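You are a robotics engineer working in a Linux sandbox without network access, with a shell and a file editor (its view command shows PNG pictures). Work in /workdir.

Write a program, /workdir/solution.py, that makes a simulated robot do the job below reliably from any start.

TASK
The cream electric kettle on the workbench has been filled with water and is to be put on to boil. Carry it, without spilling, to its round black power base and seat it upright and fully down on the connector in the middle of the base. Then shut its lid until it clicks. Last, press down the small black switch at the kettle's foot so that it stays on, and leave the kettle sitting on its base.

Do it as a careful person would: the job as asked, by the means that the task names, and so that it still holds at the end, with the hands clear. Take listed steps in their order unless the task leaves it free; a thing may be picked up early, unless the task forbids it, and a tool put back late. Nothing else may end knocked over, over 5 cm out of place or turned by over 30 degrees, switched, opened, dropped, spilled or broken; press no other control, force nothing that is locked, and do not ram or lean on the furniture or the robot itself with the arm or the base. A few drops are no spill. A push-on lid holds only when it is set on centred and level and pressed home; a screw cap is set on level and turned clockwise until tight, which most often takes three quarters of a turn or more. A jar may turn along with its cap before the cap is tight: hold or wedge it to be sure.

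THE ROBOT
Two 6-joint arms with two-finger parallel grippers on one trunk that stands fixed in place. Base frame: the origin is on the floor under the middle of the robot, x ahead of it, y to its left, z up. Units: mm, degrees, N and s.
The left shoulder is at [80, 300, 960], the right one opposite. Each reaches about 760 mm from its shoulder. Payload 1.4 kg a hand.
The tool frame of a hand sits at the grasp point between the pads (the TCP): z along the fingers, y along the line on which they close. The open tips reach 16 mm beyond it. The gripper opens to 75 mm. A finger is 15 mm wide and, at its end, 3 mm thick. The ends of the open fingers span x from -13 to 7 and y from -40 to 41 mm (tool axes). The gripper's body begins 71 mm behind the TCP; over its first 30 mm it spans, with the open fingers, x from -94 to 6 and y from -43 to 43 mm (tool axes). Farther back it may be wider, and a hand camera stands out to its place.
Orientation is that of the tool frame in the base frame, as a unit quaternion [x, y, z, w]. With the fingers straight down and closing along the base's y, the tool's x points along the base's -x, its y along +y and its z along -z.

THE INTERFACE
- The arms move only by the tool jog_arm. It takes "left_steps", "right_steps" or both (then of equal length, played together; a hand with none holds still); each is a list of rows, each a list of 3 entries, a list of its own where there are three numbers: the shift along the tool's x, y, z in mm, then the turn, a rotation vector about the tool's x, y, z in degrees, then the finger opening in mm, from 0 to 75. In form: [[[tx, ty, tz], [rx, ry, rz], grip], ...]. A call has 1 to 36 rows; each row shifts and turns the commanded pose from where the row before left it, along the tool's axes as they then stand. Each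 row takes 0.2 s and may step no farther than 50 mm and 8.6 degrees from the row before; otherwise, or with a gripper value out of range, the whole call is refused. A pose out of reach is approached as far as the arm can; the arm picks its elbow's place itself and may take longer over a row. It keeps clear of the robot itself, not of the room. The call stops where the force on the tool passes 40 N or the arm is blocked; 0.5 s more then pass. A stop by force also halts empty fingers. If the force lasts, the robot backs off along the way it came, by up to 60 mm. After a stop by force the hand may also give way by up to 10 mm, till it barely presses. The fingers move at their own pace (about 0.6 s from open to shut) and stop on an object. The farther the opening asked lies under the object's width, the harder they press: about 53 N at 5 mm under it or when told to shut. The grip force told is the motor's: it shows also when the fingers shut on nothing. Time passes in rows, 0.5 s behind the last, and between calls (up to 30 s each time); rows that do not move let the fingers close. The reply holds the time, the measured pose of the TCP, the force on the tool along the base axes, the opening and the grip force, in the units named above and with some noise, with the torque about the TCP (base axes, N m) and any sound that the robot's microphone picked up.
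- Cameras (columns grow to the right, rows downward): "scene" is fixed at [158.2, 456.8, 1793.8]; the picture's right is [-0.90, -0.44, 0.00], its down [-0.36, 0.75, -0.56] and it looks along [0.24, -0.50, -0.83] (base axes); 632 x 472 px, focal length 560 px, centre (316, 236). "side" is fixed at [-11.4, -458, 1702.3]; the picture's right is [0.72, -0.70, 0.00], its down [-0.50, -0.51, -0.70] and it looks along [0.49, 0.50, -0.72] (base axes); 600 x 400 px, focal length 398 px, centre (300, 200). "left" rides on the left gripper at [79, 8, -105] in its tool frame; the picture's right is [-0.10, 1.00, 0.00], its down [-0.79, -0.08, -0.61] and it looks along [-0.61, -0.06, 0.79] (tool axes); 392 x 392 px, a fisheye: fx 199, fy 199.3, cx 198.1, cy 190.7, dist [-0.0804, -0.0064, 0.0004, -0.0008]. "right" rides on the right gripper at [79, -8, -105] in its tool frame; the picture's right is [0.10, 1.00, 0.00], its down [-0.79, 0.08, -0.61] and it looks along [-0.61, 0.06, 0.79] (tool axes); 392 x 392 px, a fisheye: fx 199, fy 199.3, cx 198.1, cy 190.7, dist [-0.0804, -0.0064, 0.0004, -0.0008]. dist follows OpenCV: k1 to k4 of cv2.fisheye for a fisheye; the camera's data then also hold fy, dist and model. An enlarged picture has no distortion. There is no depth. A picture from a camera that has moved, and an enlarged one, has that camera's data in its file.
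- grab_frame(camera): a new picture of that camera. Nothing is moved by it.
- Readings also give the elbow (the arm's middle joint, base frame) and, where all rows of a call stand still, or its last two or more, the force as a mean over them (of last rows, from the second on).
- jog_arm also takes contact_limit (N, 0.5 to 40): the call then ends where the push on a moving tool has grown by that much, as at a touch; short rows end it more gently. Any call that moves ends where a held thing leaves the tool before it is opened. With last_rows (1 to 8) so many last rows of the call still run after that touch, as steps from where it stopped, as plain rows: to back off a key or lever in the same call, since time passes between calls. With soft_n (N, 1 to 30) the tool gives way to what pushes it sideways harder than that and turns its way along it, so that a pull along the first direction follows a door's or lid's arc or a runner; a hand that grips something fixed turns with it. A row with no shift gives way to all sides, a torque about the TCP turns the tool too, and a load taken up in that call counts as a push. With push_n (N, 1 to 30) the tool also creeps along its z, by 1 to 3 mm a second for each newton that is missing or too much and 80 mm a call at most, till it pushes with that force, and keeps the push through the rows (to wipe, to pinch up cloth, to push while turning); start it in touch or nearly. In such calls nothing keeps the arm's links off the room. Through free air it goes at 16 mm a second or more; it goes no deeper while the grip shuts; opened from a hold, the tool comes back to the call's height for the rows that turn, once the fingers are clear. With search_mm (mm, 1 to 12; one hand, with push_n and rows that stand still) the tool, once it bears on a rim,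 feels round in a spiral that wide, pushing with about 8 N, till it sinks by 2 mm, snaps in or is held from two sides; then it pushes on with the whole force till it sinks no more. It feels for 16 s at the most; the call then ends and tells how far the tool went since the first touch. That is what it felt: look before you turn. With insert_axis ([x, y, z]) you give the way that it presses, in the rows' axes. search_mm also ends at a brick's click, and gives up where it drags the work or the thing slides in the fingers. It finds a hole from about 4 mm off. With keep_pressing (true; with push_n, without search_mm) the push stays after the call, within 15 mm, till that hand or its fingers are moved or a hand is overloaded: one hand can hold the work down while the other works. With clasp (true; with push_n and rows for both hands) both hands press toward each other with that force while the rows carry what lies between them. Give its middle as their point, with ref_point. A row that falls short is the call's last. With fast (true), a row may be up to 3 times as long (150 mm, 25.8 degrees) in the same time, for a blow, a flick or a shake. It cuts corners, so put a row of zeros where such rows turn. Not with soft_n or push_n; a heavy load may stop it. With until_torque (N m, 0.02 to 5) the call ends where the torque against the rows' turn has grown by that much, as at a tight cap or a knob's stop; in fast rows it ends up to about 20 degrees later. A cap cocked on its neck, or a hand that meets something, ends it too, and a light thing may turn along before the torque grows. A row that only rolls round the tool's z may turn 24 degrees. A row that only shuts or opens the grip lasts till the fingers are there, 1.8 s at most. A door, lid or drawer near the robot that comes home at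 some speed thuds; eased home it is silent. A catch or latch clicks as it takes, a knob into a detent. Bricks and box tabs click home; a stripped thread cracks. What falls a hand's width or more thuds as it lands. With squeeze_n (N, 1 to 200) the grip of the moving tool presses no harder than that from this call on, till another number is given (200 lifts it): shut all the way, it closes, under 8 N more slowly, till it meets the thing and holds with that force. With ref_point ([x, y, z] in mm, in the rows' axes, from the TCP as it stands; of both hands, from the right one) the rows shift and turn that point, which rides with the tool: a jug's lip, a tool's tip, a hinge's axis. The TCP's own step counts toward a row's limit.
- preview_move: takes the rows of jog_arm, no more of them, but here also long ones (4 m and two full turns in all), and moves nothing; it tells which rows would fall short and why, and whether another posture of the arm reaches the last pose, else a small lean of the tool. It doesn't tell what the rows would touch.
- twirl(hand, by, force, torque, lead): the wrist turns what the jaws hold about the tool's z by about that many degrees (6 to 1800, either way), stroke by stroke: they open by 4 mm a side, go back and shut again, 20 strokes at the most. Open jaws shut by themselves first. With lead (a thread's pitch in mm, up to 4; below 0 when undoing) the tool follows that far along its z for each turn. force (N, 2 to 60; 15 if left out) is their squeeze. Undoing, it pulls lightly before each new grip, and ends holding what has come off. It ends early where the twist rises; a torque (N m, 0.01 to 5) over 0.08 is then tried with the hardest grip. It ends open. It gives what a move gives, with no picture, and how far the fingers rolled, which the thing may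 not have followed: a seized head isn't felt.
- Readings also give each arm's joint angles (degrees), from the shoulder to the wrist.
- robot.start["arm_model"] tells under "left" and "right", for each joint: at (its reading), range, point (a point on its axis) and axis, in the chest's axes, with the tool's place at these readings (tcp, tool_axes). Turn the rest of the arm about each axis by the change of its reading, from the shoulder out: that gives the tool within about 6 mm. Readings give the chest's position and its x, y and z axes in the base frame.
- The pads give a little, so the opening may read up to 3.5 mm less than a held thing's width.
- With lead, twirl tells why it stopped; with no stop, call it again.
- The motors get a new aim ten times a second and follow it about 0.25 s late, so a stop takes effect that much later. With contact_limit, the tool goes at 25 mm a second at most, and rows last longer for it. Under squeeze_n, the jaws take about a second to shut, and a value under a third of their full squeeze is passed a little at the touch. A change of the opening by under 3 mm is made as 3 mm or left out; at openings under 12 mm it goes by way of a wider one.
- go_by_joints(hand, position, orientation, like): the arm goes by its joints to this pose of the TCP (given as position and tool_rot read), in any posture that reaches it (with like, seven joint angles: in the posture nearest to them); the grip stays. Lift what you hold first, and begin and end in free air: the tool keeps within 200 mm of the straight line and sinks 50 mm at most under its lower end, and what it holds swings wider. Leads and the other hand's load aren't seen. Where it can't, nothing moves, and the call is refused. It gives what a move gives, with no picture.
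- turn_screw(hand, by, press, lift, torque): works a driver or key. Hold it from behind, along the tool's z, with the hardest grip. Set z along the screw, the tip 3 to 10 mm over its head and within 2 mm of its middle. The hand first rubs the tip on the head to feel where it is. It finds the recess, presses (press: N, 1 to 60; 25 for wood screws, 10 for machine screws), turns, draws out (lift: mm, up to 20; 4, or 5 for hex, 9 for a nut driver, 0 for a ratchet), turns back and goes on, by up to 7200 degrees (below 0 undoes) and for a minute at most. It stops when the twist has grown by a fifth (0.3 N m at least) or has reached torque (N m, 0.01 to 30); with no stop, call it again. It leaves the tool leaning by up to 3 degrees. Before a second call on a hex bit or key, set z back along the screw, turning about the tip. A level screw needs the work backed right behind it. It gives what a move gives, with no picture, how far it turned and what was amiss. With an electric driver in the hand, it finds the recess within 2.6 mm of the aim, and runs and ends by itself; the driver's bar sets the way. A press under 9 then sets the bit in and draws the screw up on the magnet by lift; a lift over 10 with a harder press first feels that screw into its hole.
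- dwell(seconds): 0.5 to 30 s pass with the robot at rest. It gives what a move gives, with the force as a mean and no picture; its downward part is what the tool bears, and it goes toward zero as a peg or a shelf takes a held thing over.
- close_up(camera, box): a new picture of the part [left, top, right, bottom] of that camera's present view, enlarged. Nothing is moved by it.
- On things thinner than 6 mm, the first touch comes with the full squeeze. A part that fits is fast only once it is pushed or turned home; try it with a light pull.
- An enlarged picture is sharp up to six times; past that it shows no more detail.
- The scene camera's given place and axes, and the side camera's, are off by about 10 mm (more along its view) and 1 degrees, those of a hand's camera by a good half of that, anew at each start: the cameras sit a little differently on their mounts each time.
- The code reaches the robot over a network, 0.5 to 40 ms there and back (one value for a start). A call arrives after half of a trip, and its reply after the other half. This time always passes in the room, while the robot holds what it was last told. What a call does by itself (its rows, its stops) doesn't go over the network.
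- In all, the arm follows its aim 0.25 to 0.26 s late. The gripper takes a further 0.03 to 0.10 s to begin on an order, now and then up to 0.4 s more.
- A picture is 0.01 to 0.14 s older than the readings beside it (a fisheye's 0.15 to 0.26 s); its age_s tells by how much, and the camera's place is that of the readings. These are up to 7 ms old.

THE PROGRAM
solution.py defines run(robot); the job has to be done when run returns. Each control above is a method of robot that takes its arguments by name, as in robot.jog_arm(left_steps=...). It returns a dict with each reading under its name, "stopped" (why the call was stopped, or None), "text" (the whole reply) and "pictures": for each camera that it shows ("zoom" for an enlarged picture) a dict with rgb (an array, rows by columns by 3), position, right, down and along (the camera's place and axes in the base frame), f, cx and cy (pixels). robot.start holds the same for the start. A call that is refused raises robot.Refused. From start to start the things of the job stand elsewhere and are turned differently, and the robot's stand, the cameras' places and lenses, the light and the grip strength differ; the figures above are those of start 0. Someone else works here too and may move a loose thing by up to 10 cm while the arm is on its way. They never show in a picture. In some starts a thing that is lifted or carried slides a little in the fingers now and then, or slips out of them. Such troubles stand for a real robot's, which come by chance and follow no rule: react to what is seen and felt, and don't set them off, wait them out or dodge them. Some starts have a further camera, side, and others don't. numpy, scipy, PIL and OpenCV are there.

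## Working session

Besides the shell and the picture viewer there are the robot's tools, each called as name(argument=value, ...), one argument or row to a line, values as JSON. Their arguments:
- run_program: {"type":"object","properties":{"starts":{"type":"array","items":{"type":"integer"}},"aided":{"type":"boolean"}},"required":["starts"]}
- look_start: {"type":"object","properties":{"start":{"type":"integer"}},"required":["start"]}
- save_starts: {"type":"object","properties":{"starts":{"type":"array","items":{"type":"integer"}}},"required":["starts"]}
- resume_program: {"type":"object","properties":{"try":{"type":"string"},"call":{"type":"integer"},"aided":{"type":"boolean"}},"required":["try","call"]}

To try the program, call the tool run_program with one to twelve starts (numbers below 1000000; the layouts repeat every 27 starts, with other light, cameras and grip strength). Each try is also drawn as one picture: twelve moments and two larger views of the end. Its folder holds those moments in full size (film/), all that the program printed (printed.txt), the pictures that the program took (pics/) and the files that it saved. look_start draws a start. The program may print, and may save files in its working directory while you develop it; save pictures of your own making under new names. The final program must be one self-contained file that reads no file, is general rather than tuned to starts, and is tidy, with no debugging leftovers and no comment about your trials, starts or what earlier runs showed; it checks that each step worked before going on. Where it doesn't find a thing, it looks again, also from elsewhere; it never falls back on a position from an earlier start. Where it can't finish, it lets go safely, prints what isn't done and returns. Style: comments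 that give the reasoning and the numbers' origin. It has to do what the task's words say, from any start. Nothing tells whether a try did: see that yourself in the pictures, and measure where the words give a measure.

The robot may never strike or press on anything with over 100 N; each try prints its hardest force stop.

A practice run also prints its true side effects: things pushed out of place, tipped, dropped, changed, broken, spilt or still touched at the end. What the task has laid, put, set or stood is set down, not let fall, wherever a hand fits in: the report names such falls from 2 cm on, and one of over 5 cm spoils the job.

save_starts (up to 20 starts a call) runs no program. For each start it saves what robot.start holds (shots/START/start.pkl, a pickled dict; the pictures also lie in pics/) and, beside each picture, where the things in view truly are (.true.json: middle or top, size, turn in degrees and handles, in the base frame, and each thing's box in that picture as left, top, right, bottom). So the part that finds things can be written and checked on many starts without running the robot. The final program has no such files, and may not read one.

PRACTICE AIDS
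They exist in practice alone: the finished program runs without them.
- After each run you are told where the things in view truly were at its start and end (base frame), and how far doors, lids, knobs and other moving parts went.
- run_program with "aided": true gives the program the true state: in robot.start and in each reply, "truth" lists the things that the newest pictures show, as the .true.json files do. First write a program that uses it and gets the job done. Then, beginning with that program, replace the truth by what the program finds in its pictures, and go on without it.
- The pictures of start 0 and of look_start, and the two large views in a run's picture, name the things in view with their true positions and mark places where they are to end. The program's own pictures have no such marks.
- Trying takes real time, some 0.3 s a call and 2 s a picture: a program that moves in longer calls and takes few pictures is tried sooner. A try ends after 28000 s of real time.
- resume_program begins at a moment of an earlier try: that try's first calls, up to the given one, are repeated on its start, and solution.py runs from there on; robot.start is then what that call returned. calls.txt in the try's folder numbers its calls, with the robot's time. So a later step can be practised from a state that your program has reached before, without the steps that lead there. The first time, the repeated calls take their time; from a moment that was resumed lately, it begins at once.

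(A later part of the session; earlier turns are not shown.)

```bash
cd /workdir; cat > show_truth.py <<'E'
import json,pickle,glob,sys,os
import numpy as np
def truth(i):
    T={}
    for f in glob.glob(f'/workdir/shots/{i}/pics/*.true.json'):
        d=json.load(open(f))
        for t in d['things']:
            T[t['name']]=t
    return T
if __name__=='__main__':
  for i in sorted(int(d) for d in os.listdir('shots')):
    s=pickle.load(open(f'shots/{i}/start.pkl','rb'))
    T=truth(i)
    k=T['kettle'];b=T['kettle base'];sw=T['kettle switch']
    print(i,'side' in s['pictures'],k['centre'],k['yaw'],k['size'],k['foot_top_z'],'B',b['centre'],b.get('size'),'sw',sw['handles'][0],'lid',T['kettle lid']['now'],'cam',s['pictures']['scene']['position'].round(), s['pictures']['scene']['f'],s['pictures']['scene']['rgb'].shape[:2])
E
python3 show_truth.py
cat > montage.py <<'E'
import cv2,numpy as np,sys,pickle
cam=sys.argv[1]; ids=list(map(int,sys.argv[3:]))
ims=[]
for i in ids:
    s=pickle.load(open(f'shots/{i}/start.pkl','rb'))
    if cam not in s['pictures']: continue
    im=s['pictures'][cam]['rgb'][:,:,::-1].copy()
    im=cv2.resize(im,(632,472))
    cv2.putText(im,str(i),(5,25),0,0.8,(0,255,0),2)
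    ims.append(im)
while len(ims)%3: ims.append(ims[0]*0)
cv2.imwrite(sys.argv[2],np.vstack([np.hstack(ims[j:j+3]) for j in range(0,len(ims),3)]))
E
mkdir -p v; python3 montage.py scene v/m1.png 0 1 2 3 4 5 6 7 8;python3 montage.py scene v/m2.png 9 10 11 12 13 14 15 16 17;python3 montage.py scene v/m3.png 18 19 20 21 22 23 24 25 26
```

```text
0 True [517.0, 62.0, 961.0] -84.0 [219.0, 156.0, 196.0] [863.0, 1058.0] B [588.0, -180.0, 874.0] [179.0, 179.0, 23.0] sw [419.0, 25.0, 889.0] lid 81.9 cam [ 158.  457. 1794.] 559.8 (472, 632)
1 True [567.0, -5.0, 951.0] 178.0 [219.0, 156.0, 196.0] [853.0, 1049.0] B [597.0, -229.0, 865.0] [179.0, 179.0, 23.0] sw [543.0, 96.0, 879.0] lid 81.9 cam [ 127.  368. 1772.] 648.4 (472, 632)
2 True [636.0, 106.0, 951.0] -93.0 [219.0, 156.0, 196.0] [853.0, 1048.0] B [655.0, -137.0, 864.0] [179.0, 179.0, 23.0] sw [533.0, 86.0, 879.0] lid 81.9 cam [ 427.  491. 1779.] 648.4 (472, 632)
3 True [559.0, 81.0, 950.0] -98.0 [219.0, 156.0, 196.0] [852.0, 1047.0] B [678.0, -136.0, 863.0] [179.0, 179.0, 23.0] sw [456.0, 69.0, 878.0] lid 81.9 cam [ 573.  467. 1784.] 648.4 (472, 632)
4 True [589.0, 139.0, 966.0] -84.0 [219.0, 156.0, 196.0] [868.0, 1064.0] B [673.0, -84.0, 879.0] [179.0, 179.0, 23.0] sw [491.0, 103.0, 894.0] lid 81.9 cam [ 649.  602. 1696.] 648.4 (472, 632)
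5 True [504.0, 143.0, 963.0] -177.0 [219.0, 156.0, 196.0] [865.0, 1061.0] B [610.0, -71.0, 877.0] [179.0, 179.0, 23.0] sw [473.0, 242.0, 891.0] lid 81.9 cam [ 125. -550. 1661.] 446.3 (472, 632)
6 True [572.0, 81.0, 967.0] 177.0 [219.0, 156.0, 196.0] [869.0, 1065.0] B [634.0, -167.0, 881.0] [179.0, 179.0, 23.0] sw [550.0, 183.0, 895.0] lid 81.9 cam [ 276.  462. 1834.] 556.9 (472, 632)
7 True [597.0, 53.0, 957.0] 176.0 [219.0, 156.0, 196.0] [859.0, 1055.0] B [676.0, -177.0, 871.0] [179.0, 179.0, 23.0] sw [578.0, 155.0, 885.0] lid 81.9 cam [ 364. -554. 1736.] 633.7 (472, 632)
8 True [590.0, 24.0, 954.0] -94.0 [219.0, 156.0, 196.0] [856.0, 1052.0] B [623.0, -227.0, 867.0] [179.0, 179.0, 23.0] sw [488.0, 6.0, 882.0] lid 81.9 cam [ 745.  910. 1802.] 648.4 (472, 632)
9 True [562.0, 42.0, 967.0] -93.0 [219.0, 156.0, 196.0] [869.0, 1064.0] B [586.0, -195.0, 880.0] [179.0, 179.0, 23.0] sw [460.0, 20.0, 895.0] lid 81.9 cam [ 595.  659. 1624.] 648.4 (472, 632)
10 True [622.0, 72.0, 964.0] 177.0 [219.0, 156.0, 196.0] [866.0, 1062.0] B [686.0, -153.0, 878.0] [179.0, 179.0, 23.0] sw [601.0, 174.0, 892.0] lid 81.9 cam [ 344. -710. 1561.] 603.0 (472, 632)
11 True [546.0, 32.0, 954.0] -90.0 [219.0, 156.0, 196.0] [856.0, 1052.0] B [596.0, -199.0, 868.0] [179.0, 179.0, 23.0] sw [446.0, 5.0, 882.0] lid 81.9 cam [ 641.  599. 1631.] 648.4 (472, 632)
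12 True [462.0, 53.0, 963.0] -30.0 [219.0, 156.0, 196.0] [865.0, 1061.0] B [591.0, -224.0, 877.0] [179.0, 179.0, 23.0] sw [434.0, -47.0, 891.0] lid 81.9 cam [ 598. -482. 1787.] 499.4 (472, 632)
13 True [501.0, 41.0, 952.0] -177.0 [219.0, 156.0, 196.0] [855.0, 1050.0] B [585.0, -199.0, 866.0] [179.0, 179.0, 23.0] sw [469.0, 140.0, 881.0] lid 81.9 cam [ 809.  445. 1682.] 648.4 (472, 632)
14 True [455.0, 119.0, 948.0] 179.0 [219.0, 156.0, 196.0] [851.0, 1046.0] B [613.0, -96.0, 862.0] [179.0, 179.0, 23.0] sw [430.0, 220.0, 877.0] lid 81.9 cam [ 127. -723. 1985.] 648.4 (472, 632)
15 True [584.0, 60.0, 959.0] -89.0 [219.0, 156.0, 196.0] [861.0, 1057.0] B [606.0, -155.0, 873.0] [179.0, 179.0, 23.0] sw [483.0, 31.0, 887.0] lid 81.9 cam [ 376.  503. 1775.] 648.4 (472, 632)
16 True [592.0, 130.0, 965.0] -159.0 [219.0, 156.0, 196.0] [867.0, 1063.0] B [647.0, -75.0, 879.0] [179.0, 179.0, 23.0] sw [532.0, 215.0, 893.0] lid 81.9 cam [  99. -629. 2076.] 648.4 (472, 632)
17 True [557.0, 29.0, 959.0] -90.0 [219.0, 156.0, 196.0] [861.0, 1057.0] B [613.0, -220.0, 872.0] [179.0, 179.0, 23.0] sw [456.0, 3.0, 887.0] lid 81.9 cam [ 736.  616. 1586.] 648.4 (472, 632)
18 True [487.0, 19.0, 948.0] -143.0 [219.0, 156.0, 196.0] [850.0, 1046.0] B [500.0, -245.0, 862.0] [179.0, 179.0, 23.0] sw [405.0, 83.0, 876.0] lid 81.9 cam [ 775.  266. 1782.] 648.4 (472, 632)
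19 True [570.0, 70.0, 959.0] -87.0 [219.0, 156.0, 196.0] [862.0, 1057.0] B [613.0, -172.0, 873.0] [179.0, 179.0, 23.0] sw [471.0, 38.0, 888.0] lid 81.9 cam [ 552.  557. 1731.] 648.4 (472, 632)
20 True [544.0, 72.0, 950.0] -152.0 [219.0, 156.0, 196.0] [852.0, 1048.0] B [592.0, -146.0, 864.0] [179.0, 179.0, 23.0] sw [473.0, 148.0, 878.0] lid 81.9 cam [ 713.  633. 2073.] 648.4 (472, 632)
21 True [574.0, 98.0, 965.0] -90.0 [219.0, 156.0, 196.0] [867.0, 1063.0] B [618.0, -158.0, 879.0] [179.0, 179.0, 23.0] sw [474.0, 71.0, 893.0] lid 81.9 cam [  56.  513. 1693.] 539.1 (472, 632)
22 True [559.0, 36.0, 960.0] -89.0 [219.0, 156.0, 196.0] [863.0, 1058.0] B [624.0, -186.0, 874.0] [179.0, 179.0, 23.0] sw [459.0, 7.0, 889.0] lid 81.9 cam [ 703.  454. 1759.] 648.4 (472, 632)
23 True [547.0, 44.0, 961.0] -87.0 [219.0, 156.0, 196.0] [864.0, 1059.0] B [613.0, -208.0, 875.0] [179.0, 179.0, 23.0] sw [447.0, 11.0, 890.0] lid 81.9 cam [ -81.  639. 1990.] 648.4 (472, 632)
24 True [620.0, 99.0, 953.0] -97.0 [219.0, 156.0, 196.0] [855.0, 1051.0] B [650.0, -151.0, 867.0] [179.0, 179.0, 23.0] sw [516.0, 85.0, 881.0] lid 81.9 cam [ 518.  547. 1740.] 648.4 (472, 632)
25 True [528.0, 18.0, 963.0] -86.0 [219.0, 156.0, 196.0] [865.0, 1061.0] B [607.0, -225.0, 877.0] [179.0, 179.0, 23.0] sw [429.0, -15.0, 891.0] lid 81.9 cam [  24.  444. 1748.] 648.4 (472, 632)
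26 True [509.0, 40.0, 954.0] -170.0 [219.0, 156.0, 196.0] [856.0, 1052.0] B [529.0, -186.0, 868.0] [179.0, 179.0, 23.0] sw [466.0, 135.0, 882.0] lid 81.9 cam [ 711.  506. 1695.] 648.4 (472, 632)
27 True [517.0, 62.0, 961.0] -84.0 [219.0, 156.0, 196.0] [863.0, 1058.0] B [588.0, -180.0, 874.0] [179.0, 179.0, 23.0] sw [419.0, 25.0, 889.0] lid 81.9 cam [ 116.  -73. 2278.] 648.4 (472, 632)
28 True [567.0, -5.0, 951.0] 178.0 [219.0, 156.0, 196.0] [853.0, 1049.0] B [597.0, -229.0, 865.0] [179.0, 179.0, 23.0] sw [543.0, 96.0, 879.0] lid 81.9 cam [ 143.  478. 1705.] 484.7 (472, 632)
29 True [636.0, 106.0, 951.0] -93.0 [219.0, 156.0, 196.0] [853.0, 1048.0] B [655.0, -137.0, 864.0] [179.0, 179.0, 23.0] sw [533.0, 86.0, 879.0] lid 81.9 cam [ 742.  532. 1699.] 648.4 (472, 632)
30 True [559.0, 81.0, 950.0] -98.0 [219.0, 156.0, 196.0] [852.0, 1047.0] B [678.0, -136.0, 863.0] [179.0, 179.0, 23.0] sw [456.0, 69.0, 878.0] lid 81.9 cam [ 589.  466. 1777.] 648.4 (472, 632)
31 True [589.0, 139.0, 966.0] -84.0 [219.0, 156.0, 196.0] [868.0, 1064.0] B [673.0, -84.0, 879.0] [179.0, 179.0, 23.0] sw [491.0, 103.0, 894.0] lid 81.9 cam [ 557.  508. 1805.] 648.4 (472, 632)
32 True [504.0, 143.0, 963.0] -177.0 [219.0, 156.0, 196.0] [865.0, 1061.0] B [610.0, -71.0, 877.0] [179.0, 179.0, 23.0] sw [473.0, 242.0, 891.0] lid 81.9 cam [  111. -1004.  2302.] 648.4 (472, 632)
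33 True [572.0, 81.0, 967.0] 177.0 [219.0, 156.0, 196.0] [869.0, 1065.0] B [634.0, -167.0, 881.0] [179.0, 179.0, 23.0] sw [550.0, 183.0, 895.0] lid 81.9 cam [ 595.  844. 2005.] 648.4 (472, 632)
34 True [597.0, 53.0, 957.0] 176.0 [219.0, 156.0, 196.0] [859.0, 1055.0] B [676.0, -177.0, 871.0] [179.0, 179.0, 23.0] sw [578.0, 155.0, 885.0] lid 81.9 cam [ 681.  733. 2054.] 648.4 (472, 632)
35 True [590.0, 24.0, 954.0] -94.0 [219.0, 156.0, 196.0] [856.0, 1052.0] B [623.0, -227.0, 867.0] [179.0, 179.0, 23.0] sw [488.0, 6.0, 882.0] lid 81.9 cam [ 697.  612. 1613.] 648.4 (472, 632)
36 True [562.0, 42.0, 967.0] -93.0 [219.0, 156.0, 196.0] [869.0, 1064.0] B [586.0, -195.0, 880.0] [179.0, 179.0, 23.0] sw [460.0, 20.0, 895.0] lid 81.9 cam [ 680.  454. 1792.] 648.4 (472, 632)
37 True [622.0, 72.0, 964.0] 177.0 [219.0, 156.0, 196.0] [866.0, 1062.0] B [686.0, -153.0, 878.0] [179.0, 179.0, 23.0] sw [601.0, 174.0, 892.0] lid 81.9 cam [ 262. -592. 1680.] 444.8 (472, 632)
38 True [546.0, 32.0, 954.0] -90.0 [219.0, 156.0, 196.0] [856.0, 1052.0] B [596.0, -199.0, 868.0] [179.0, 179.0, 23.0] sw [446.0, 5.0, 882.0] lid 81.9 cam [ 664.  567. 1653.] 648.4 (472, 632)
39 True [462.0, 53.0, 963.0] -30.0 [219.0, 156.0, 196.0] [865.0, 1061.0] B [591.0, -224.0, 877.0] [179.0, 179.0, 23.0] sw [434.0, -47.0, 891.0] lid 81.9 cam [ 112.  467. 1774.] 648.4 (472, 632)
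```

View /workdir/v/m1.png

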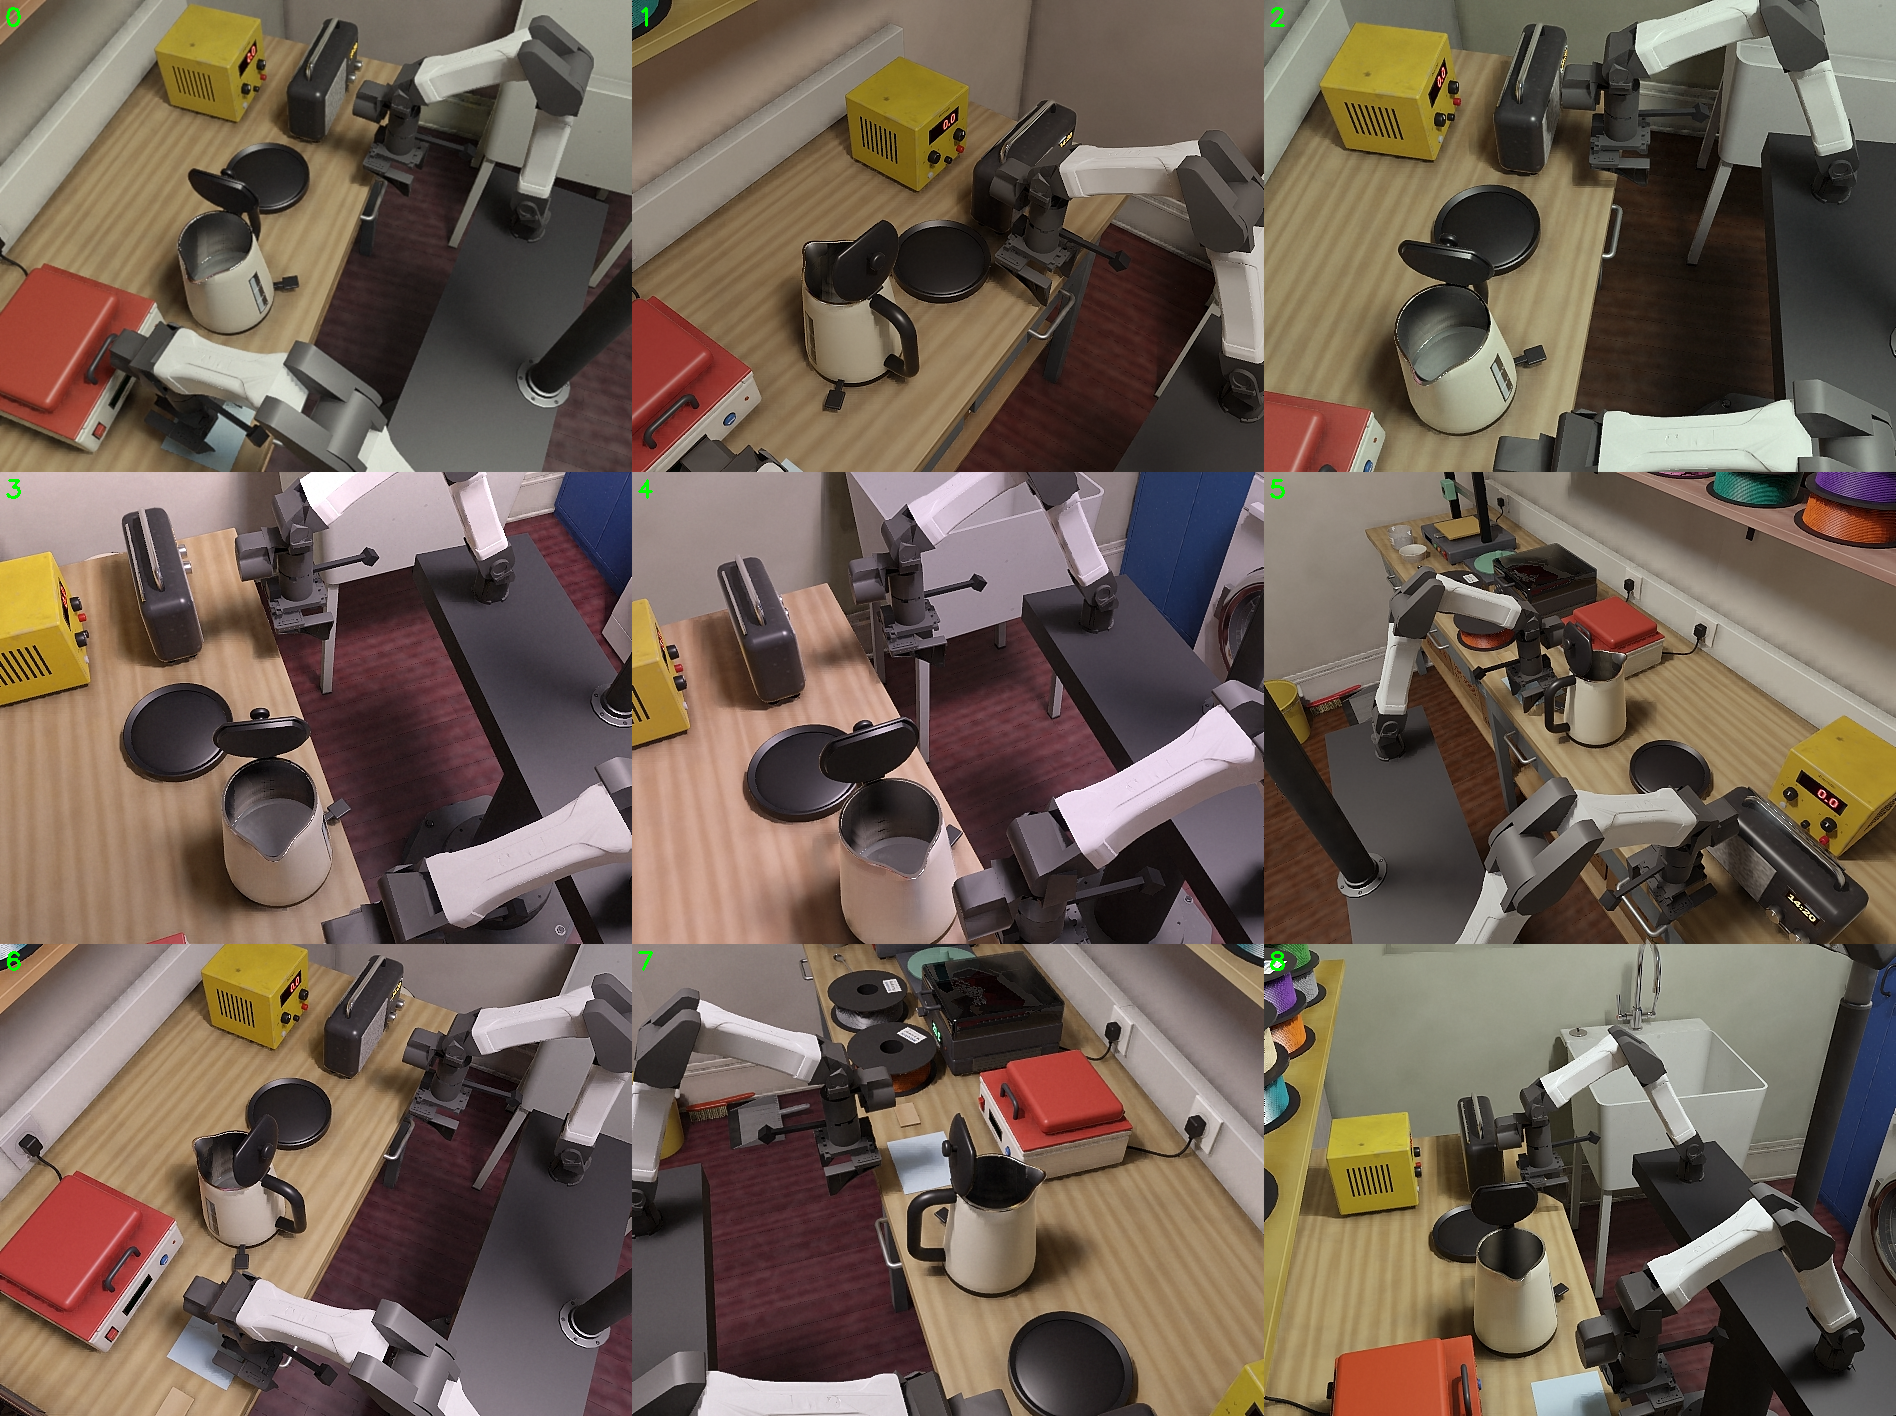

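View /workdir/v/m2.png

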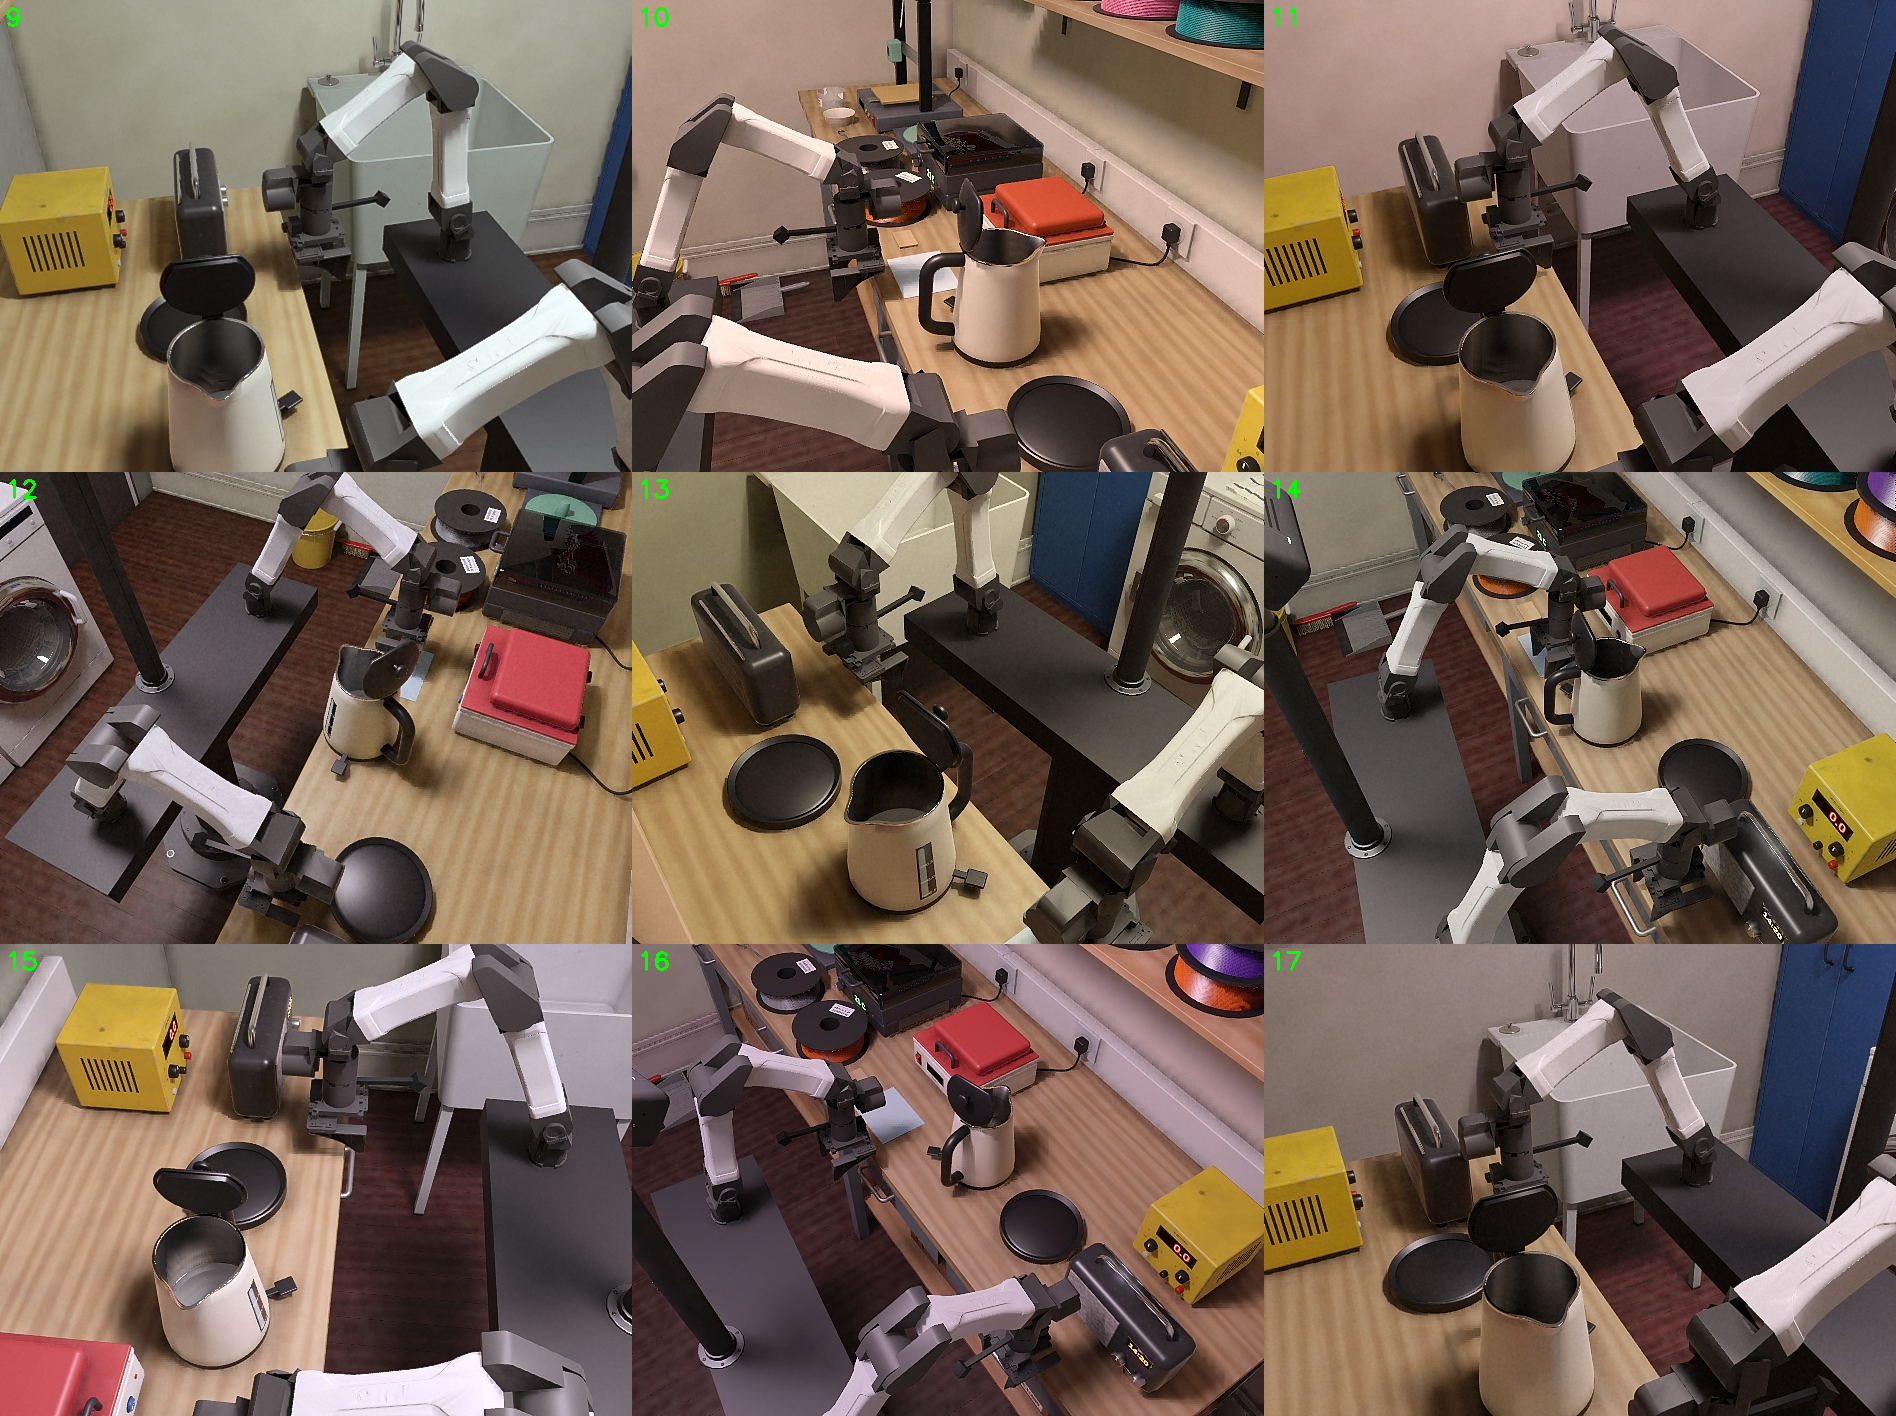

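```bash
cd /workdir; python3 montage.py side v/m4.png 0 1 2 3 5 12 14 18 26; python3 -c "
import pickle
for i in range(40):
    s=pickle.load(open(f'shots/{i}/start.pkl','rb'))
    p=s['pictures']['side']
    print(i,p['position'],p['f'],p['rgb'].shape, s['pictures']['right']['f'], s['left_position'],s['right_position'], s['chest position'])
"
```

```text
0 [ -11.4 -458.  1702.3] 397.6 (400, 600, 3) 199.0 [399.0, 302.3, 884.6] [306.1, -302.5, 884.4] [0.1, -0.1, 960.0]
1 [ 769.3  678.2 2047. ] 549.5 (400, 600, 3) 199.0 [396.7, 300.6, 885.1] [396.7, -297.1, 884.2] [0.1, -0.1, 960.0]
2 [  60.  -573.4 2058.2] 549.5 (400, 600, 3) 199.0 [397.5, 297.5, 885.9] [398.4, -299.5, 885.1] [0.0, 0.1, 960.0]
3 [ 822.4 -288.9 1784.3] 433.9 (400, 600, 3) 199.0 [397.6, 303.2, 885.5] [396.0, -297.5, 884.2] [0.0, -0.0, 959.8]
4 [  -9.7  402.6 1697.2] 549.5 (400, 600, 3) 199.0 [399.2, 298.4, 885.7] [397.1, -298.9, 884.3] [-0.0, 0.0, 960.1]
5 [ 439.3  241.1 1929.3] 549.5 (400, 600, 3) 199.0 [395.8, 303.8, 886.1] [396.5, -299.9, 884.3] [-0.1, 0.0, 960.0]
6 [ 314.1 -481.4 1834.9] 549.5 (400, 600, 3) 199.0 [398.2, 300.9, 884.7] [305.4, -299.4, 884.4] [0.1, -0.0, 960.0]
7 [ 452.8  580.9 1735.2] 549.5 (400, 600, 3) 199.0 [396.9, 303.6, 885.1] [394.0, -297.4, 884.0] [0.1, -0.0, 960.1]
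8 [ 156.2  571.4 1636.6] 407.1 (400, 600, 3) 199.0 [399.5, 303.1, 886.2] [399.0, -303.2, 884.3] [0.1, -0.0, 959.9]
9 [ 747.5 1249.4 2060.6] 549.5 (400, 600, 3) 199.0 [393.7, 300.2, 890.2] [306.0, -301.8, 884.2] [-0.0, -0.0, 959.9]
10 [ 468.1  746.2 1560.1] 526.8 (400, 600, 3) 199.0 [397.0, 297.7, 885.3] [397.0, -301.3, 883.9] [0.0, 0.2, 960.1]
11 [ 852.8 1148.  2096.8] 549.5 (400, 600, 3) 199.0 [397.2, 300.6, 884.9] [396.3, -299.7, 883.9] [0.0, -0.1, 959.8]
12 [ 175.2  485.2 1786.8] 452.0 (400, 600, 3) 199.0 [396.6, 300.9, 886.3] [398.1, -297.3, 885.8] [0.1, -0.1, 960.0]
13 [ 228.8 -546.4 1719.1] 397.3 (400, 600, 3) 199.0 [397.0, 299.1, 885.5] [306.4, -300.3, 884.5] [0.1, 0.0, 960.2]
14 [ 451.6  260.8 1890.9] 549.5 (400, 600, 3) 199.0 [398.9, 303.3, 884.8] [396.9, -299.6, 884.6] [-0.1, 0.0, 960.1]
15 [ 144.8 -404.3 1776. ] 549.5 (400, 600, 3) 199.0 [397.8, 298.5, 885.9] [397.4, -297.1, 884.5] [0.0, -0.0, 960.1]
16 [ 612.6  551.  1804.1] 549.5 (400, 600, 3) 199.0 [308.7, 297.8, 885.1] [397.2, -299.3, 884.4] [0.1, 0.0, 960.1]
17 [ 229.3   -8.5 1936. ] 549.5 (400, 600, 3) 199.0 [397.2, 301.3, 886.4] [398.3, -302.6, 885.5] [0.1, 0.0, 960.1]
18 [ 294.4 -475.3 1781.7] 496.5 (400, 600, 3) 199.0 [399.2, 300.7, 884.6] [306.6, -302.3, 884.1] [0.3, 0.0, 960.1]
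19 [ 117.8 -467.2 1731.4] 400.4 (400, 600, 3) 199.0 [396.7, 303.2, 885.4] [393.6, -303.2, 884.7] [-0.0, -0.0, 960.0]
20 [ 275.7 -434.6 1788.5] 549.5 (400, 600, 3) 199.0 [392.6, 299.7, 889.3] [397.5, -297.5, 884.1] [0.1, -0.1, 960.0]
21 [ 619.4 1259.1 2103.7] 549.5 (400, 600, 3) 199.0 [392.5, 301.5, 887.3] [305.7, -300.4, 884.4] [-0.1, -0.0, 960.1]
22 [  62.3  494.9 1679.2] 432.9 (400, 600, 3) 199.0 [396.4, 298.9, 884.7] [396.4, -303.3, 884.2] [-0.0, 0.1, 960.1]
23 [ 483.9  563.9 1735.4] 549.5 (400, 600, 3) 199.0 [398.4, 301.1, 886.8] [398.8, -299.4, 885.6] [0.1, -0.0, 960.1]
24 [ -37.5  596.4 2000.1] 549.5 (400, 600, 3) 199.0 [398.1, 302.7, 885.6] [396.9, -297.1, 884.4] [-0.2, -0.0, 960.0]
25 [ 664.2  512.7 1747.7] 549.5 (400, 600, 3) 199.0 [397.5, 301.3, 885.7] [398.8, -300.9, 884.5] [0.1, 0.0, 960.3]
26 [ 978.8  969.8 2220.2] 549.5 (400, 600, 3) 199.0 [398.2, 299.9, 885.0] [396.6, -296.8, 884.2] [-0.1, -0.0, 959.8]
27 [ 572.7 -236.2 1905.1] 514.1 (400, 600, 3) 199.0 [398.8, 297.3, 884.4] [306.1, -300.2, 884.3] [-0.2, -0.1, 959.9]
28 [ 397.8 -575.6 1705.5] 490.8 (400, 600, 3) 199.0 [396.3, 299.7, 885.5] [396.7, -299.2, 884.6] [-0.0, -0.0, 960.0]
29 [ -97.1  632.1 1915.2] 549.5 (400, 600, 3) 199.0 [397.4, 297.2, 886.0] [398.2, -299.5, 884.8] [0.0, -0.1, 960.1]
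30 [ 874.  -353.9 1716.6] 420.6 (400, 600, 3) 199.0 [398.0, 298.3, 884.9] [396.0, -297.5, 884.3] [0.1, 0.0, 960.0]
31 [  80.3 -595.1 2084.8] 547.2 (400, 600, 3) 199.0 [399.1, 303.4, 885.2] [397.6, -303.0, 884.2] [-0.2, -0.1, 960.1]
32 [ 268.  -525.1 1745.7] 379.3 (400, 600, 3) 199.0 [395.1, 299.4, 885.9] [396.4, -299.8, 884.5] [0.2, 0.1, 960.2]
33 [ -68.2 -986.6 2290.4] 549.5 (400, 600, 3) 199.0 [399.1, 303.2, 884.9] [305.3, -300.6, 884.1] [-0.0, 0.1, 959.9]
34 [ 309.1 -969.8 1785.5] 549.5 (400, 600, 3) 199.0 [396.8, 302.4, 885.3] [394.2, -302.1, 884.5] [0.0, -0.0, 959.9]
35 [ 920.9 1171.9 2058.8] 549.5 (400, 600, 3) 199.0 [399.1, 301.4, 886.3] [398.7, -303.5, 884.4] [-0.1, 0.1, 960.0]
36 [ -36.9  579.9 2064.9] 549.5 (400, 600, 3) 199.0 [394.0, 299.6, 889.9] [305.7, -300.3, 884.2] [-0.1, 0.0, 959.9]
37 [ 851.6  629.1 1644.4] 549.5 (400, 600, 3) 199.0 [397.1, 299.9, 885.3] [396.9, -303.2, 884.3] [0.0, 0.2, 959.9]
38 [ -16.2  451.7 1654.1] 549.5 (400, 600, 3) 199.0 [397.7, 299.3, 886.2] [396.4, -299.2, 884.8] [-0.1, -0.1, 960.1]
39 [ 474.  -623.2 1688.9] 434.8 (400, 600, 3) 199.0 [396.8, 300.7, 887.3] [398.1, -299.0, 885.8] [-0.0, -0.0, 960.0]
```

View /workdir/v/m4.png

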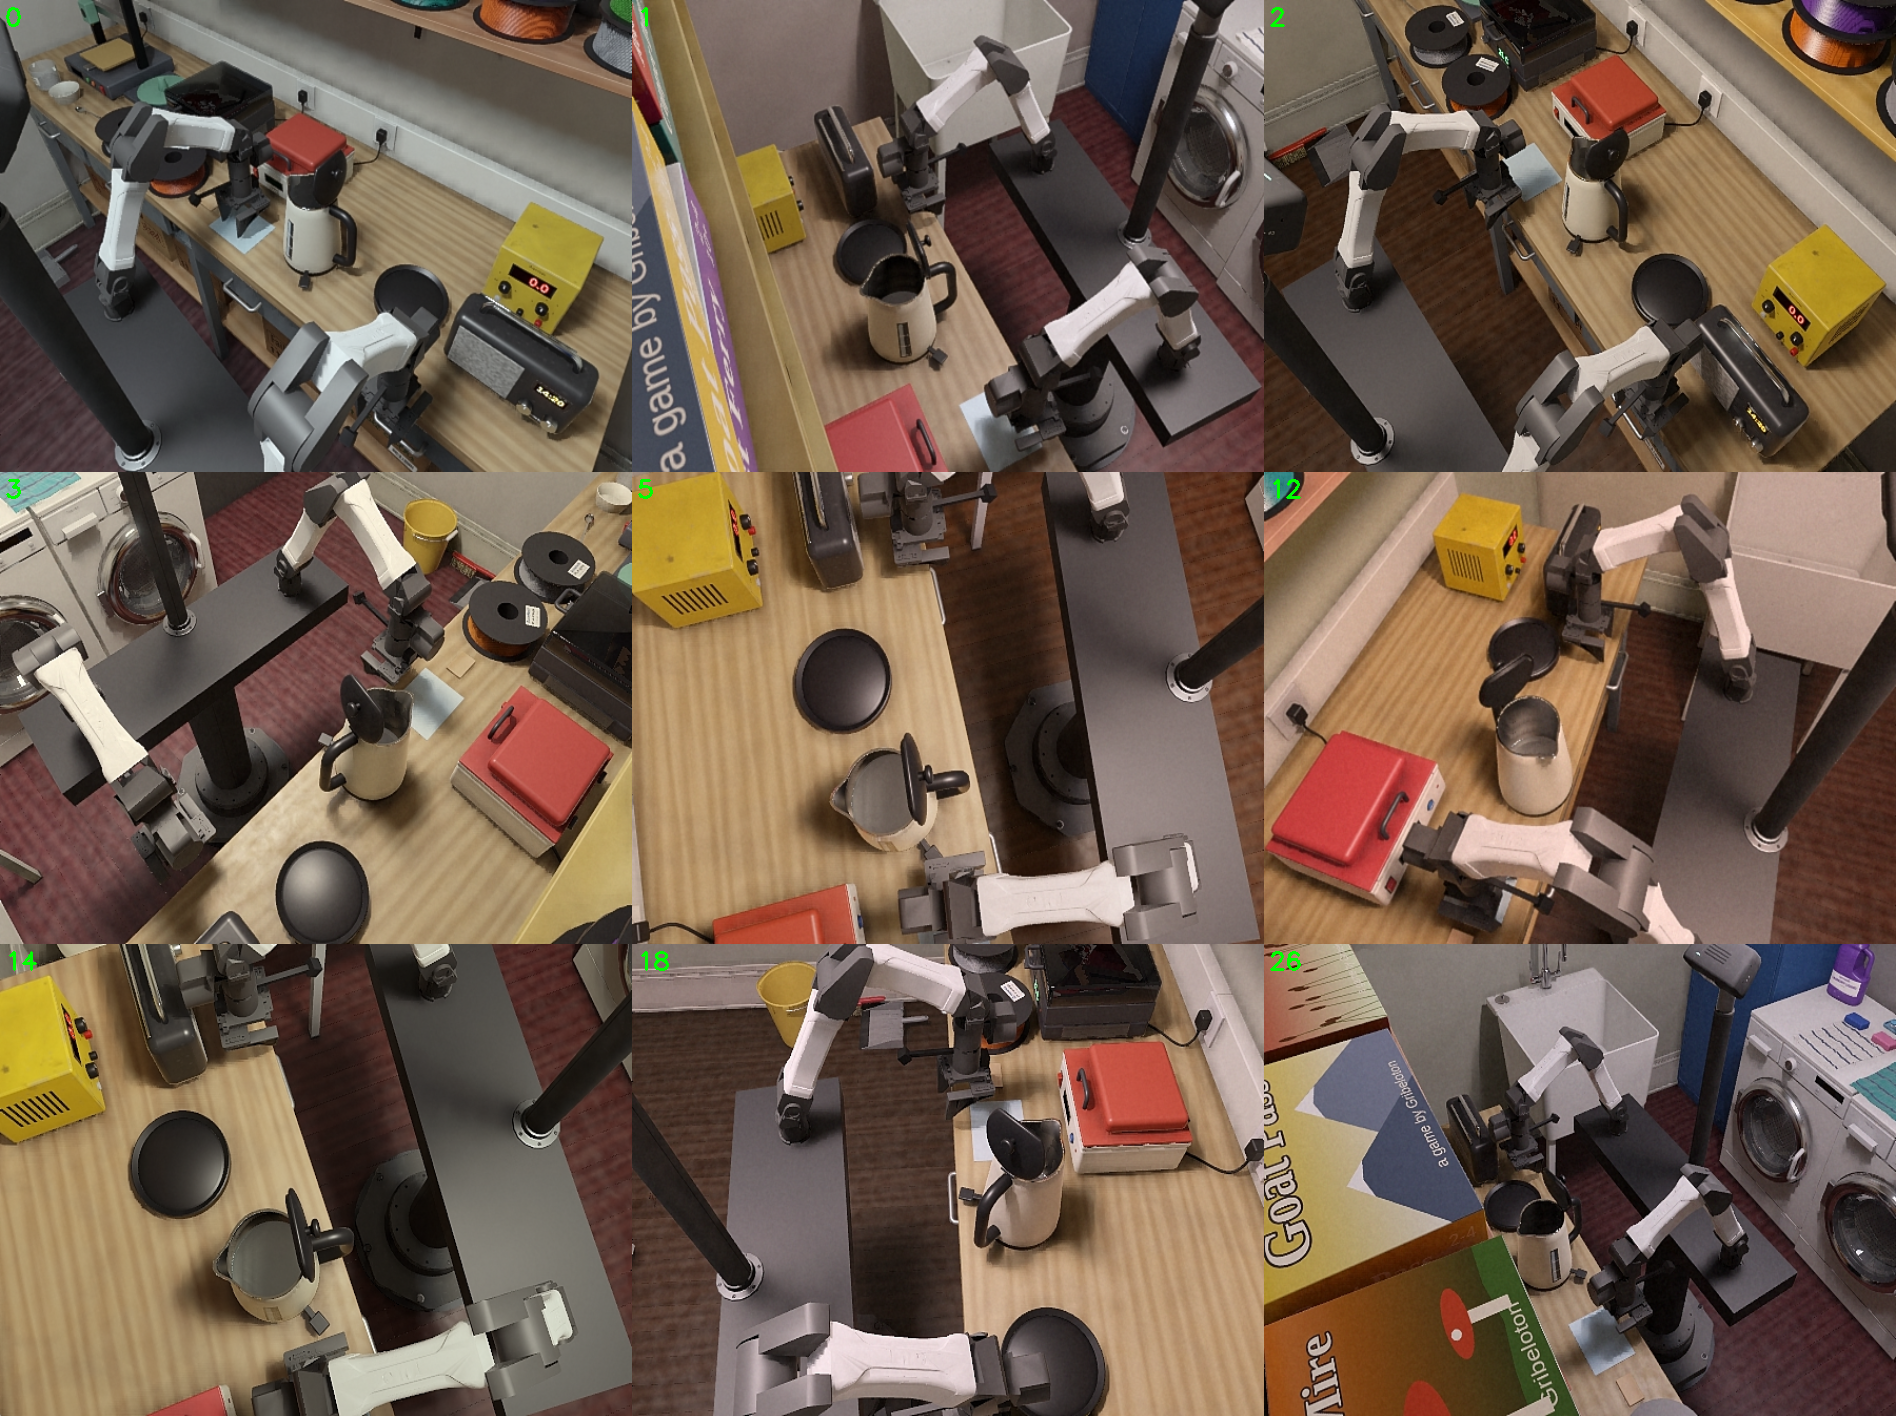

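```bash
cd /workdir; cat > solution.py <<'E'
import numpy as np, cv2
def proj(c,p):
    d=np.array(p,float)-c['position']
    z=d@c['along']
    return np.array([c['cx']+c['f']*(d@c['right'])/z,c['cy']+c['f']*(d@c['down'])/z]),z
def run(robot):
    s=robot.start
    T={}
    for t in s['truth']:
        T.setdefault(t['name'],t)
        if 'centre' in t: T[t['name']]=t
    print(s['truth'])
    for cam in ('scene','side'):
        c=s['pictures'][cam]
        for p,r in ((np.array(T['kettle']['centre'])+[0,0,50],200),(T['kettle base']['centre'],110),(np.array(s['left_position'])+[0,0,80],160)):
            u,z=proj(c,p); h=c['f']*r/z
            H,W=c['rgb'].shape[:2]
            box=[int(max(0,u[0]-h)),int(max(0,u[1]-h)),int(min(W,u[0]+h)),int(min(H,u[1]+h))]
            try:
                r=robot.close_up(camera=cam,box=box)
                z=r['pictures']['zoom']
                print(cam,box,r['text'][:300],{k:(v.shape if k=='rgb' else v) for k,v in z.items()})
            except robot.Refused as e: print(e)
E
```

```text
(no output)
```

run_program(
  starts=[10],
  aided=true,
)

```text
start 10: the program ran to its end; ended at 0 s after 6 calls; force stops 0; side effects: none; picture: runs/003_start10/film.png
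truly, at the start (base frame, mm): kettle middle [622.0, 72.0, 964.0], turned 177.0 degrees; kettle base top [686.0, -153.0, 883.0], turned 11.0 degrees; kettle lid middle [600.0, 73.0, 1122.0], turned to 81.9 degrees (shut 0.0, open 82.0); kettle switch middle [604.0, 170.0, 888.0], turned to -0.0 degrees (shut 0.0, open 14.0); plastic sheet middle [579.0, 312.0, 867.0], turned -87.0 degrees; blister mould middle [571.0, 456.0, 869.0], turned -87.0 degrees; radio volume knob middle [640.0, -478.0, 922.0], turned to 0.0 degrees (shut 0.0, open 270.0); scenery drawer middle [666.0, 236.0, 731.0], slid to 0.0 (shut 0.0, open 330.0); radio middle [688.0, -424.0, 962.0], turned -87.0 degrees; kettle base middle [686.0, -153.0, 878.0], turned -169.0 degrees; radio tuning knob middle [642.0, -525.0, 922.0], turned to 0.0 degrees (shut 0.0, open 270.0); tea drawer middle [694.0, -293.0, 731.0], slid to 0.0 (shut 0.0, open 330.0); vacuum former vacuum key middle [730.0, 259.0, 908.0], slid to -0.0 (shut 0.0, open 3.0); filament spool middle [573.0, 622.0, 899.0], turned 123.0 degrees; vacuum former middle [838.0, 325.0, 912.0], turned -87.0 degrees; battery charger volts knob middle [837.0, -334.0, 944.0], turned to 0.0 degrees (shut 0.0, open 270.0)
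truly, at the end (base frame, mm): kettle middle [622.0, 72.0, 964.0], turned 177.0 degrees; kettle base top [686.0, -153.0, 883.0], turned 11.0 degrees; kettle lid middle [600.0, 73.0, 1122.0], turned to 81.9 degrees (shut 0.0, open 82.0); kettle switch middle [604.0, 170.0, 888.0], turned to -0.0 degrees (shut 0.0, open 14.0); plastic sheet middle [579.0, 312.0, 867.0], turned -87.0 degrees; blister mould middle [571.0, 456.0, 869.0], turned -87.0 degrees; radio volume knob middle [640.0, -478.0, 922.0], turned to 0.0 degrees (shut 0.0, open 270.0); scenery drawer middle [666.0, 236.0, 731.0], slid to 0.0 (shut 0.0, open 330.0); radio middle [688.0, -424.0, 962.0], turned -87.0 degrees; kettle base middle [686.0, -153.0, 878.0], turned -169.0 degrees; radio tuning knob middle [642.0, -525.0, 922.0], turned to 0.0 degrees (shut 0.0, open 270.0); tea drawer middle [694.0, -293.0, 731.0], slid to 0.0 (shut 0.0, open 330.0); vacuum former vacuum key middle [730.0, 259.0, 908.0], slid to -0.0 (shut 0.0, open 3.0); filament spool middle [573.0, 622.0, 899.0], turned 123.0 degrees; vacuum former middle [838.0, 325.0, 912.0], turned -87.0 degrees; battery charger volts knob middle [837.0, -334.0, 944.0], turned to 0.0 degrees (shut 0.0, open 270.0)
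truly, parts that move: kettle lid turns from 0 (shut) to 82 (open) degrees: 81.9 at the start, 81.9 to 81.9 on the way, 81.9 at the end; kettle switch turns from 0 (shut) to 14 (open) degrees: -0 at the start, -0 to -0 on the way, -0 at the end; radio volume knob turns from 0 (shut) to 270 (open) degrees: 0 at the start, 0 to 0 on the way, 0 at the end; scenery drawer slides from 0 (shut) to 330 (open) mm: 0 at the start, 0 to 0 on the way, 0 at the end; radio tuning knob turns from 0 (shut) to 270 (open) degrees: 0 at the start, 0 to 0 on the way, 0 at the end; tea drawer slides from 0 (shut) to 330 (open) mm: 0 at the start, 0 to 0 on the way, 0 at the end; vacuum former vacuum key slides from 0 (shut) to 3 (open) mm: -0 at the start, -0 to -0 on the way, -0 at the end; battery charger volts knob turns from 0 (shut) to 270 (open) degrees: 0 at the start, 0 to 0 on the way, 0 at the end
, 3.0]}, {'name': 'filament spool', 'centre': [573.0, 622.0, 899.0], 'size': [200.0, 200.0, 65.0], 'yaw': 123.0, 'tilt': 0, 'foot_top_z': [866.0, 931.0]}, {'name': 'vacuum former', 'centre': [838.0, 325.0, 912.0], 'size': [240.0, 220.0, 92.0], 'yaw': -87.0, 'tilt': 0, 'foot_top_z': [866.0, 958.0]}, {'name': 'battery charger volts knob', 'centre': [837.0, -334.0, 944.0], 'handles': [[836.0, -334.0, 944.0]], 'moves': 'turns', 'axis': [1.0, 0.05, 0.0], 'pivot': [846.0, -333.0, 944.0], 'now': 0.0, 'shut_open': [0.0, 270.0]}]
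scene [229, 152, 472, 396] 1.93 times; it has an f, cx and cy of its own {'position': array([ 344.4, -710. , 1560.6]), 'right': array([ 0.9632, -0.2688,  0.    ]), 'down': array([-0.1336, -0.4787, -0.8677]), 'along': array([ 0.2333,  0.8358, -0.497 ]), 'f': 1166.4, 'cx': 249.3, 'cy': 162.5, 'age_s': 0.069, 'rgb': (472, 632, 3)}
scene [363, 351, 513, 472] 3.90 times; it has an f, cx and cy of its own {'position': array([ 344.4, -710. , 1560.6]), 'right': array([ 0.9632, -0.2688,  0.    ]), 'down': array([-0.1336, -0.4787, -0.8677]), 'along': array([ 0.2333,  0.8358, -0.497 ]), 'f': 2352.1, 'cx': -159.9, 'cy': -448.6, 'age_s': 0.099, 'rgb': (472, 632, 3)}
scene [116, 166, 284, 334] 2.81 times; it has an f, cx and cy of its own {'position': array([ 344.4, -710. , 1560.6]), 'right': array([ 0.9632, -0.2688,  0.    ]), 'down': array([-0.1336, -0.4787, -0.8677]), 'along': array([ 0.2333,  0.8358, -0.497 ]), 'f': 1694.1, 'cx': 641.9, 'cy': 196.7, 'age_s': 0.072, 'rgb': (472, 632, 3)}
side [116, 141, 359, 384] 1.65 times; it has an f, cx and cy of its own {'position': array([ 468.1,  746.2, 1560.1]), 'right': array([-0.9971, -0.0764,  0.    ]), 'down': array([-0.0403,  0.5252, -0.85  ]), 'along': array([ 0.065 , -0.8475, -0.5268]), 'f': 867.2, 'cx': 402.9, 'cy': 97.1, 'age_s': 0.06, 'rgb': (400, 600, 3)}
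side [180, 194, 282, 296] 3.92 times; it has an f, cx and cy of its own {'position': array([ 468.1,  746.2, 1560.1]), 'right': array([-0.9971, -0.0764,  0.    ]), 'down': array([-0.0403,  0.5252, -0.85  ]), 'along': array([ 0.065 , -0.8475, -0.5268]), 'f': 2066.0, 'cx': 570.6, 'cy': 23.5, 'age_s': 0.1, 'rgb': (400, 600, 3)}
side [258, 286, 502, 400] 2.46 times; it has an f, cx and cy of its own {'position': array([ 468.1,  746.2, 1560.1]), 'right': array([-0.9971, -0.0764,  0.    ]), 'down': array([-0.0403,  0.5252, -0.85  ]), 'along': array([ 0.065 , -0.8475, -0.5268]), 'f': 1295.5, 'cx': 103.3, 'cy': -91.8, 'age_s': 0.084, 'rgb': (400, 600, 3)}
```

```bash
cd /workdir; ls runs runs/003_start10 runs/003_start10/pics; cat runs/003_start10/calls.txt; python3 -c "
import cv2,glob,numpy as np
fs=sorted(glob.glob('runs/003_start10/pics/*zoom*.png'))
ims=[cv2.resize(cv2.imread(f),(632,472)) for f in fs]
cv2.imwrite('v/z.png',np.vstack([np.hstack(ims[:3]),np.hstack(ims[3:6])]))"
```

```text
runs:
003_start10

runs/003_start10:
calls.txt
film
film.png
pics
printed.txt
solution.py

runs/003_start10/pics:
000_left.json
000_left.png
000_right.json
000_right.png
000_scene.json
000_scene.png
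000_side.json
000_side.png
001_zoom.json
001_zoom.png
002_zoom.json
002_zoom.png
003_zoom.json
003_zoom.png
004_zoom.json
004_zoom.png
005_zoom.json
005_zoom.png
006_zoom.json
006_zoom.png
1 0.1 s close_up
2 0.1 s close_up
3 0.1 s close_up
4 0.2 s close_up
5 0.2 s close_up
6 0.2 s close_up
```

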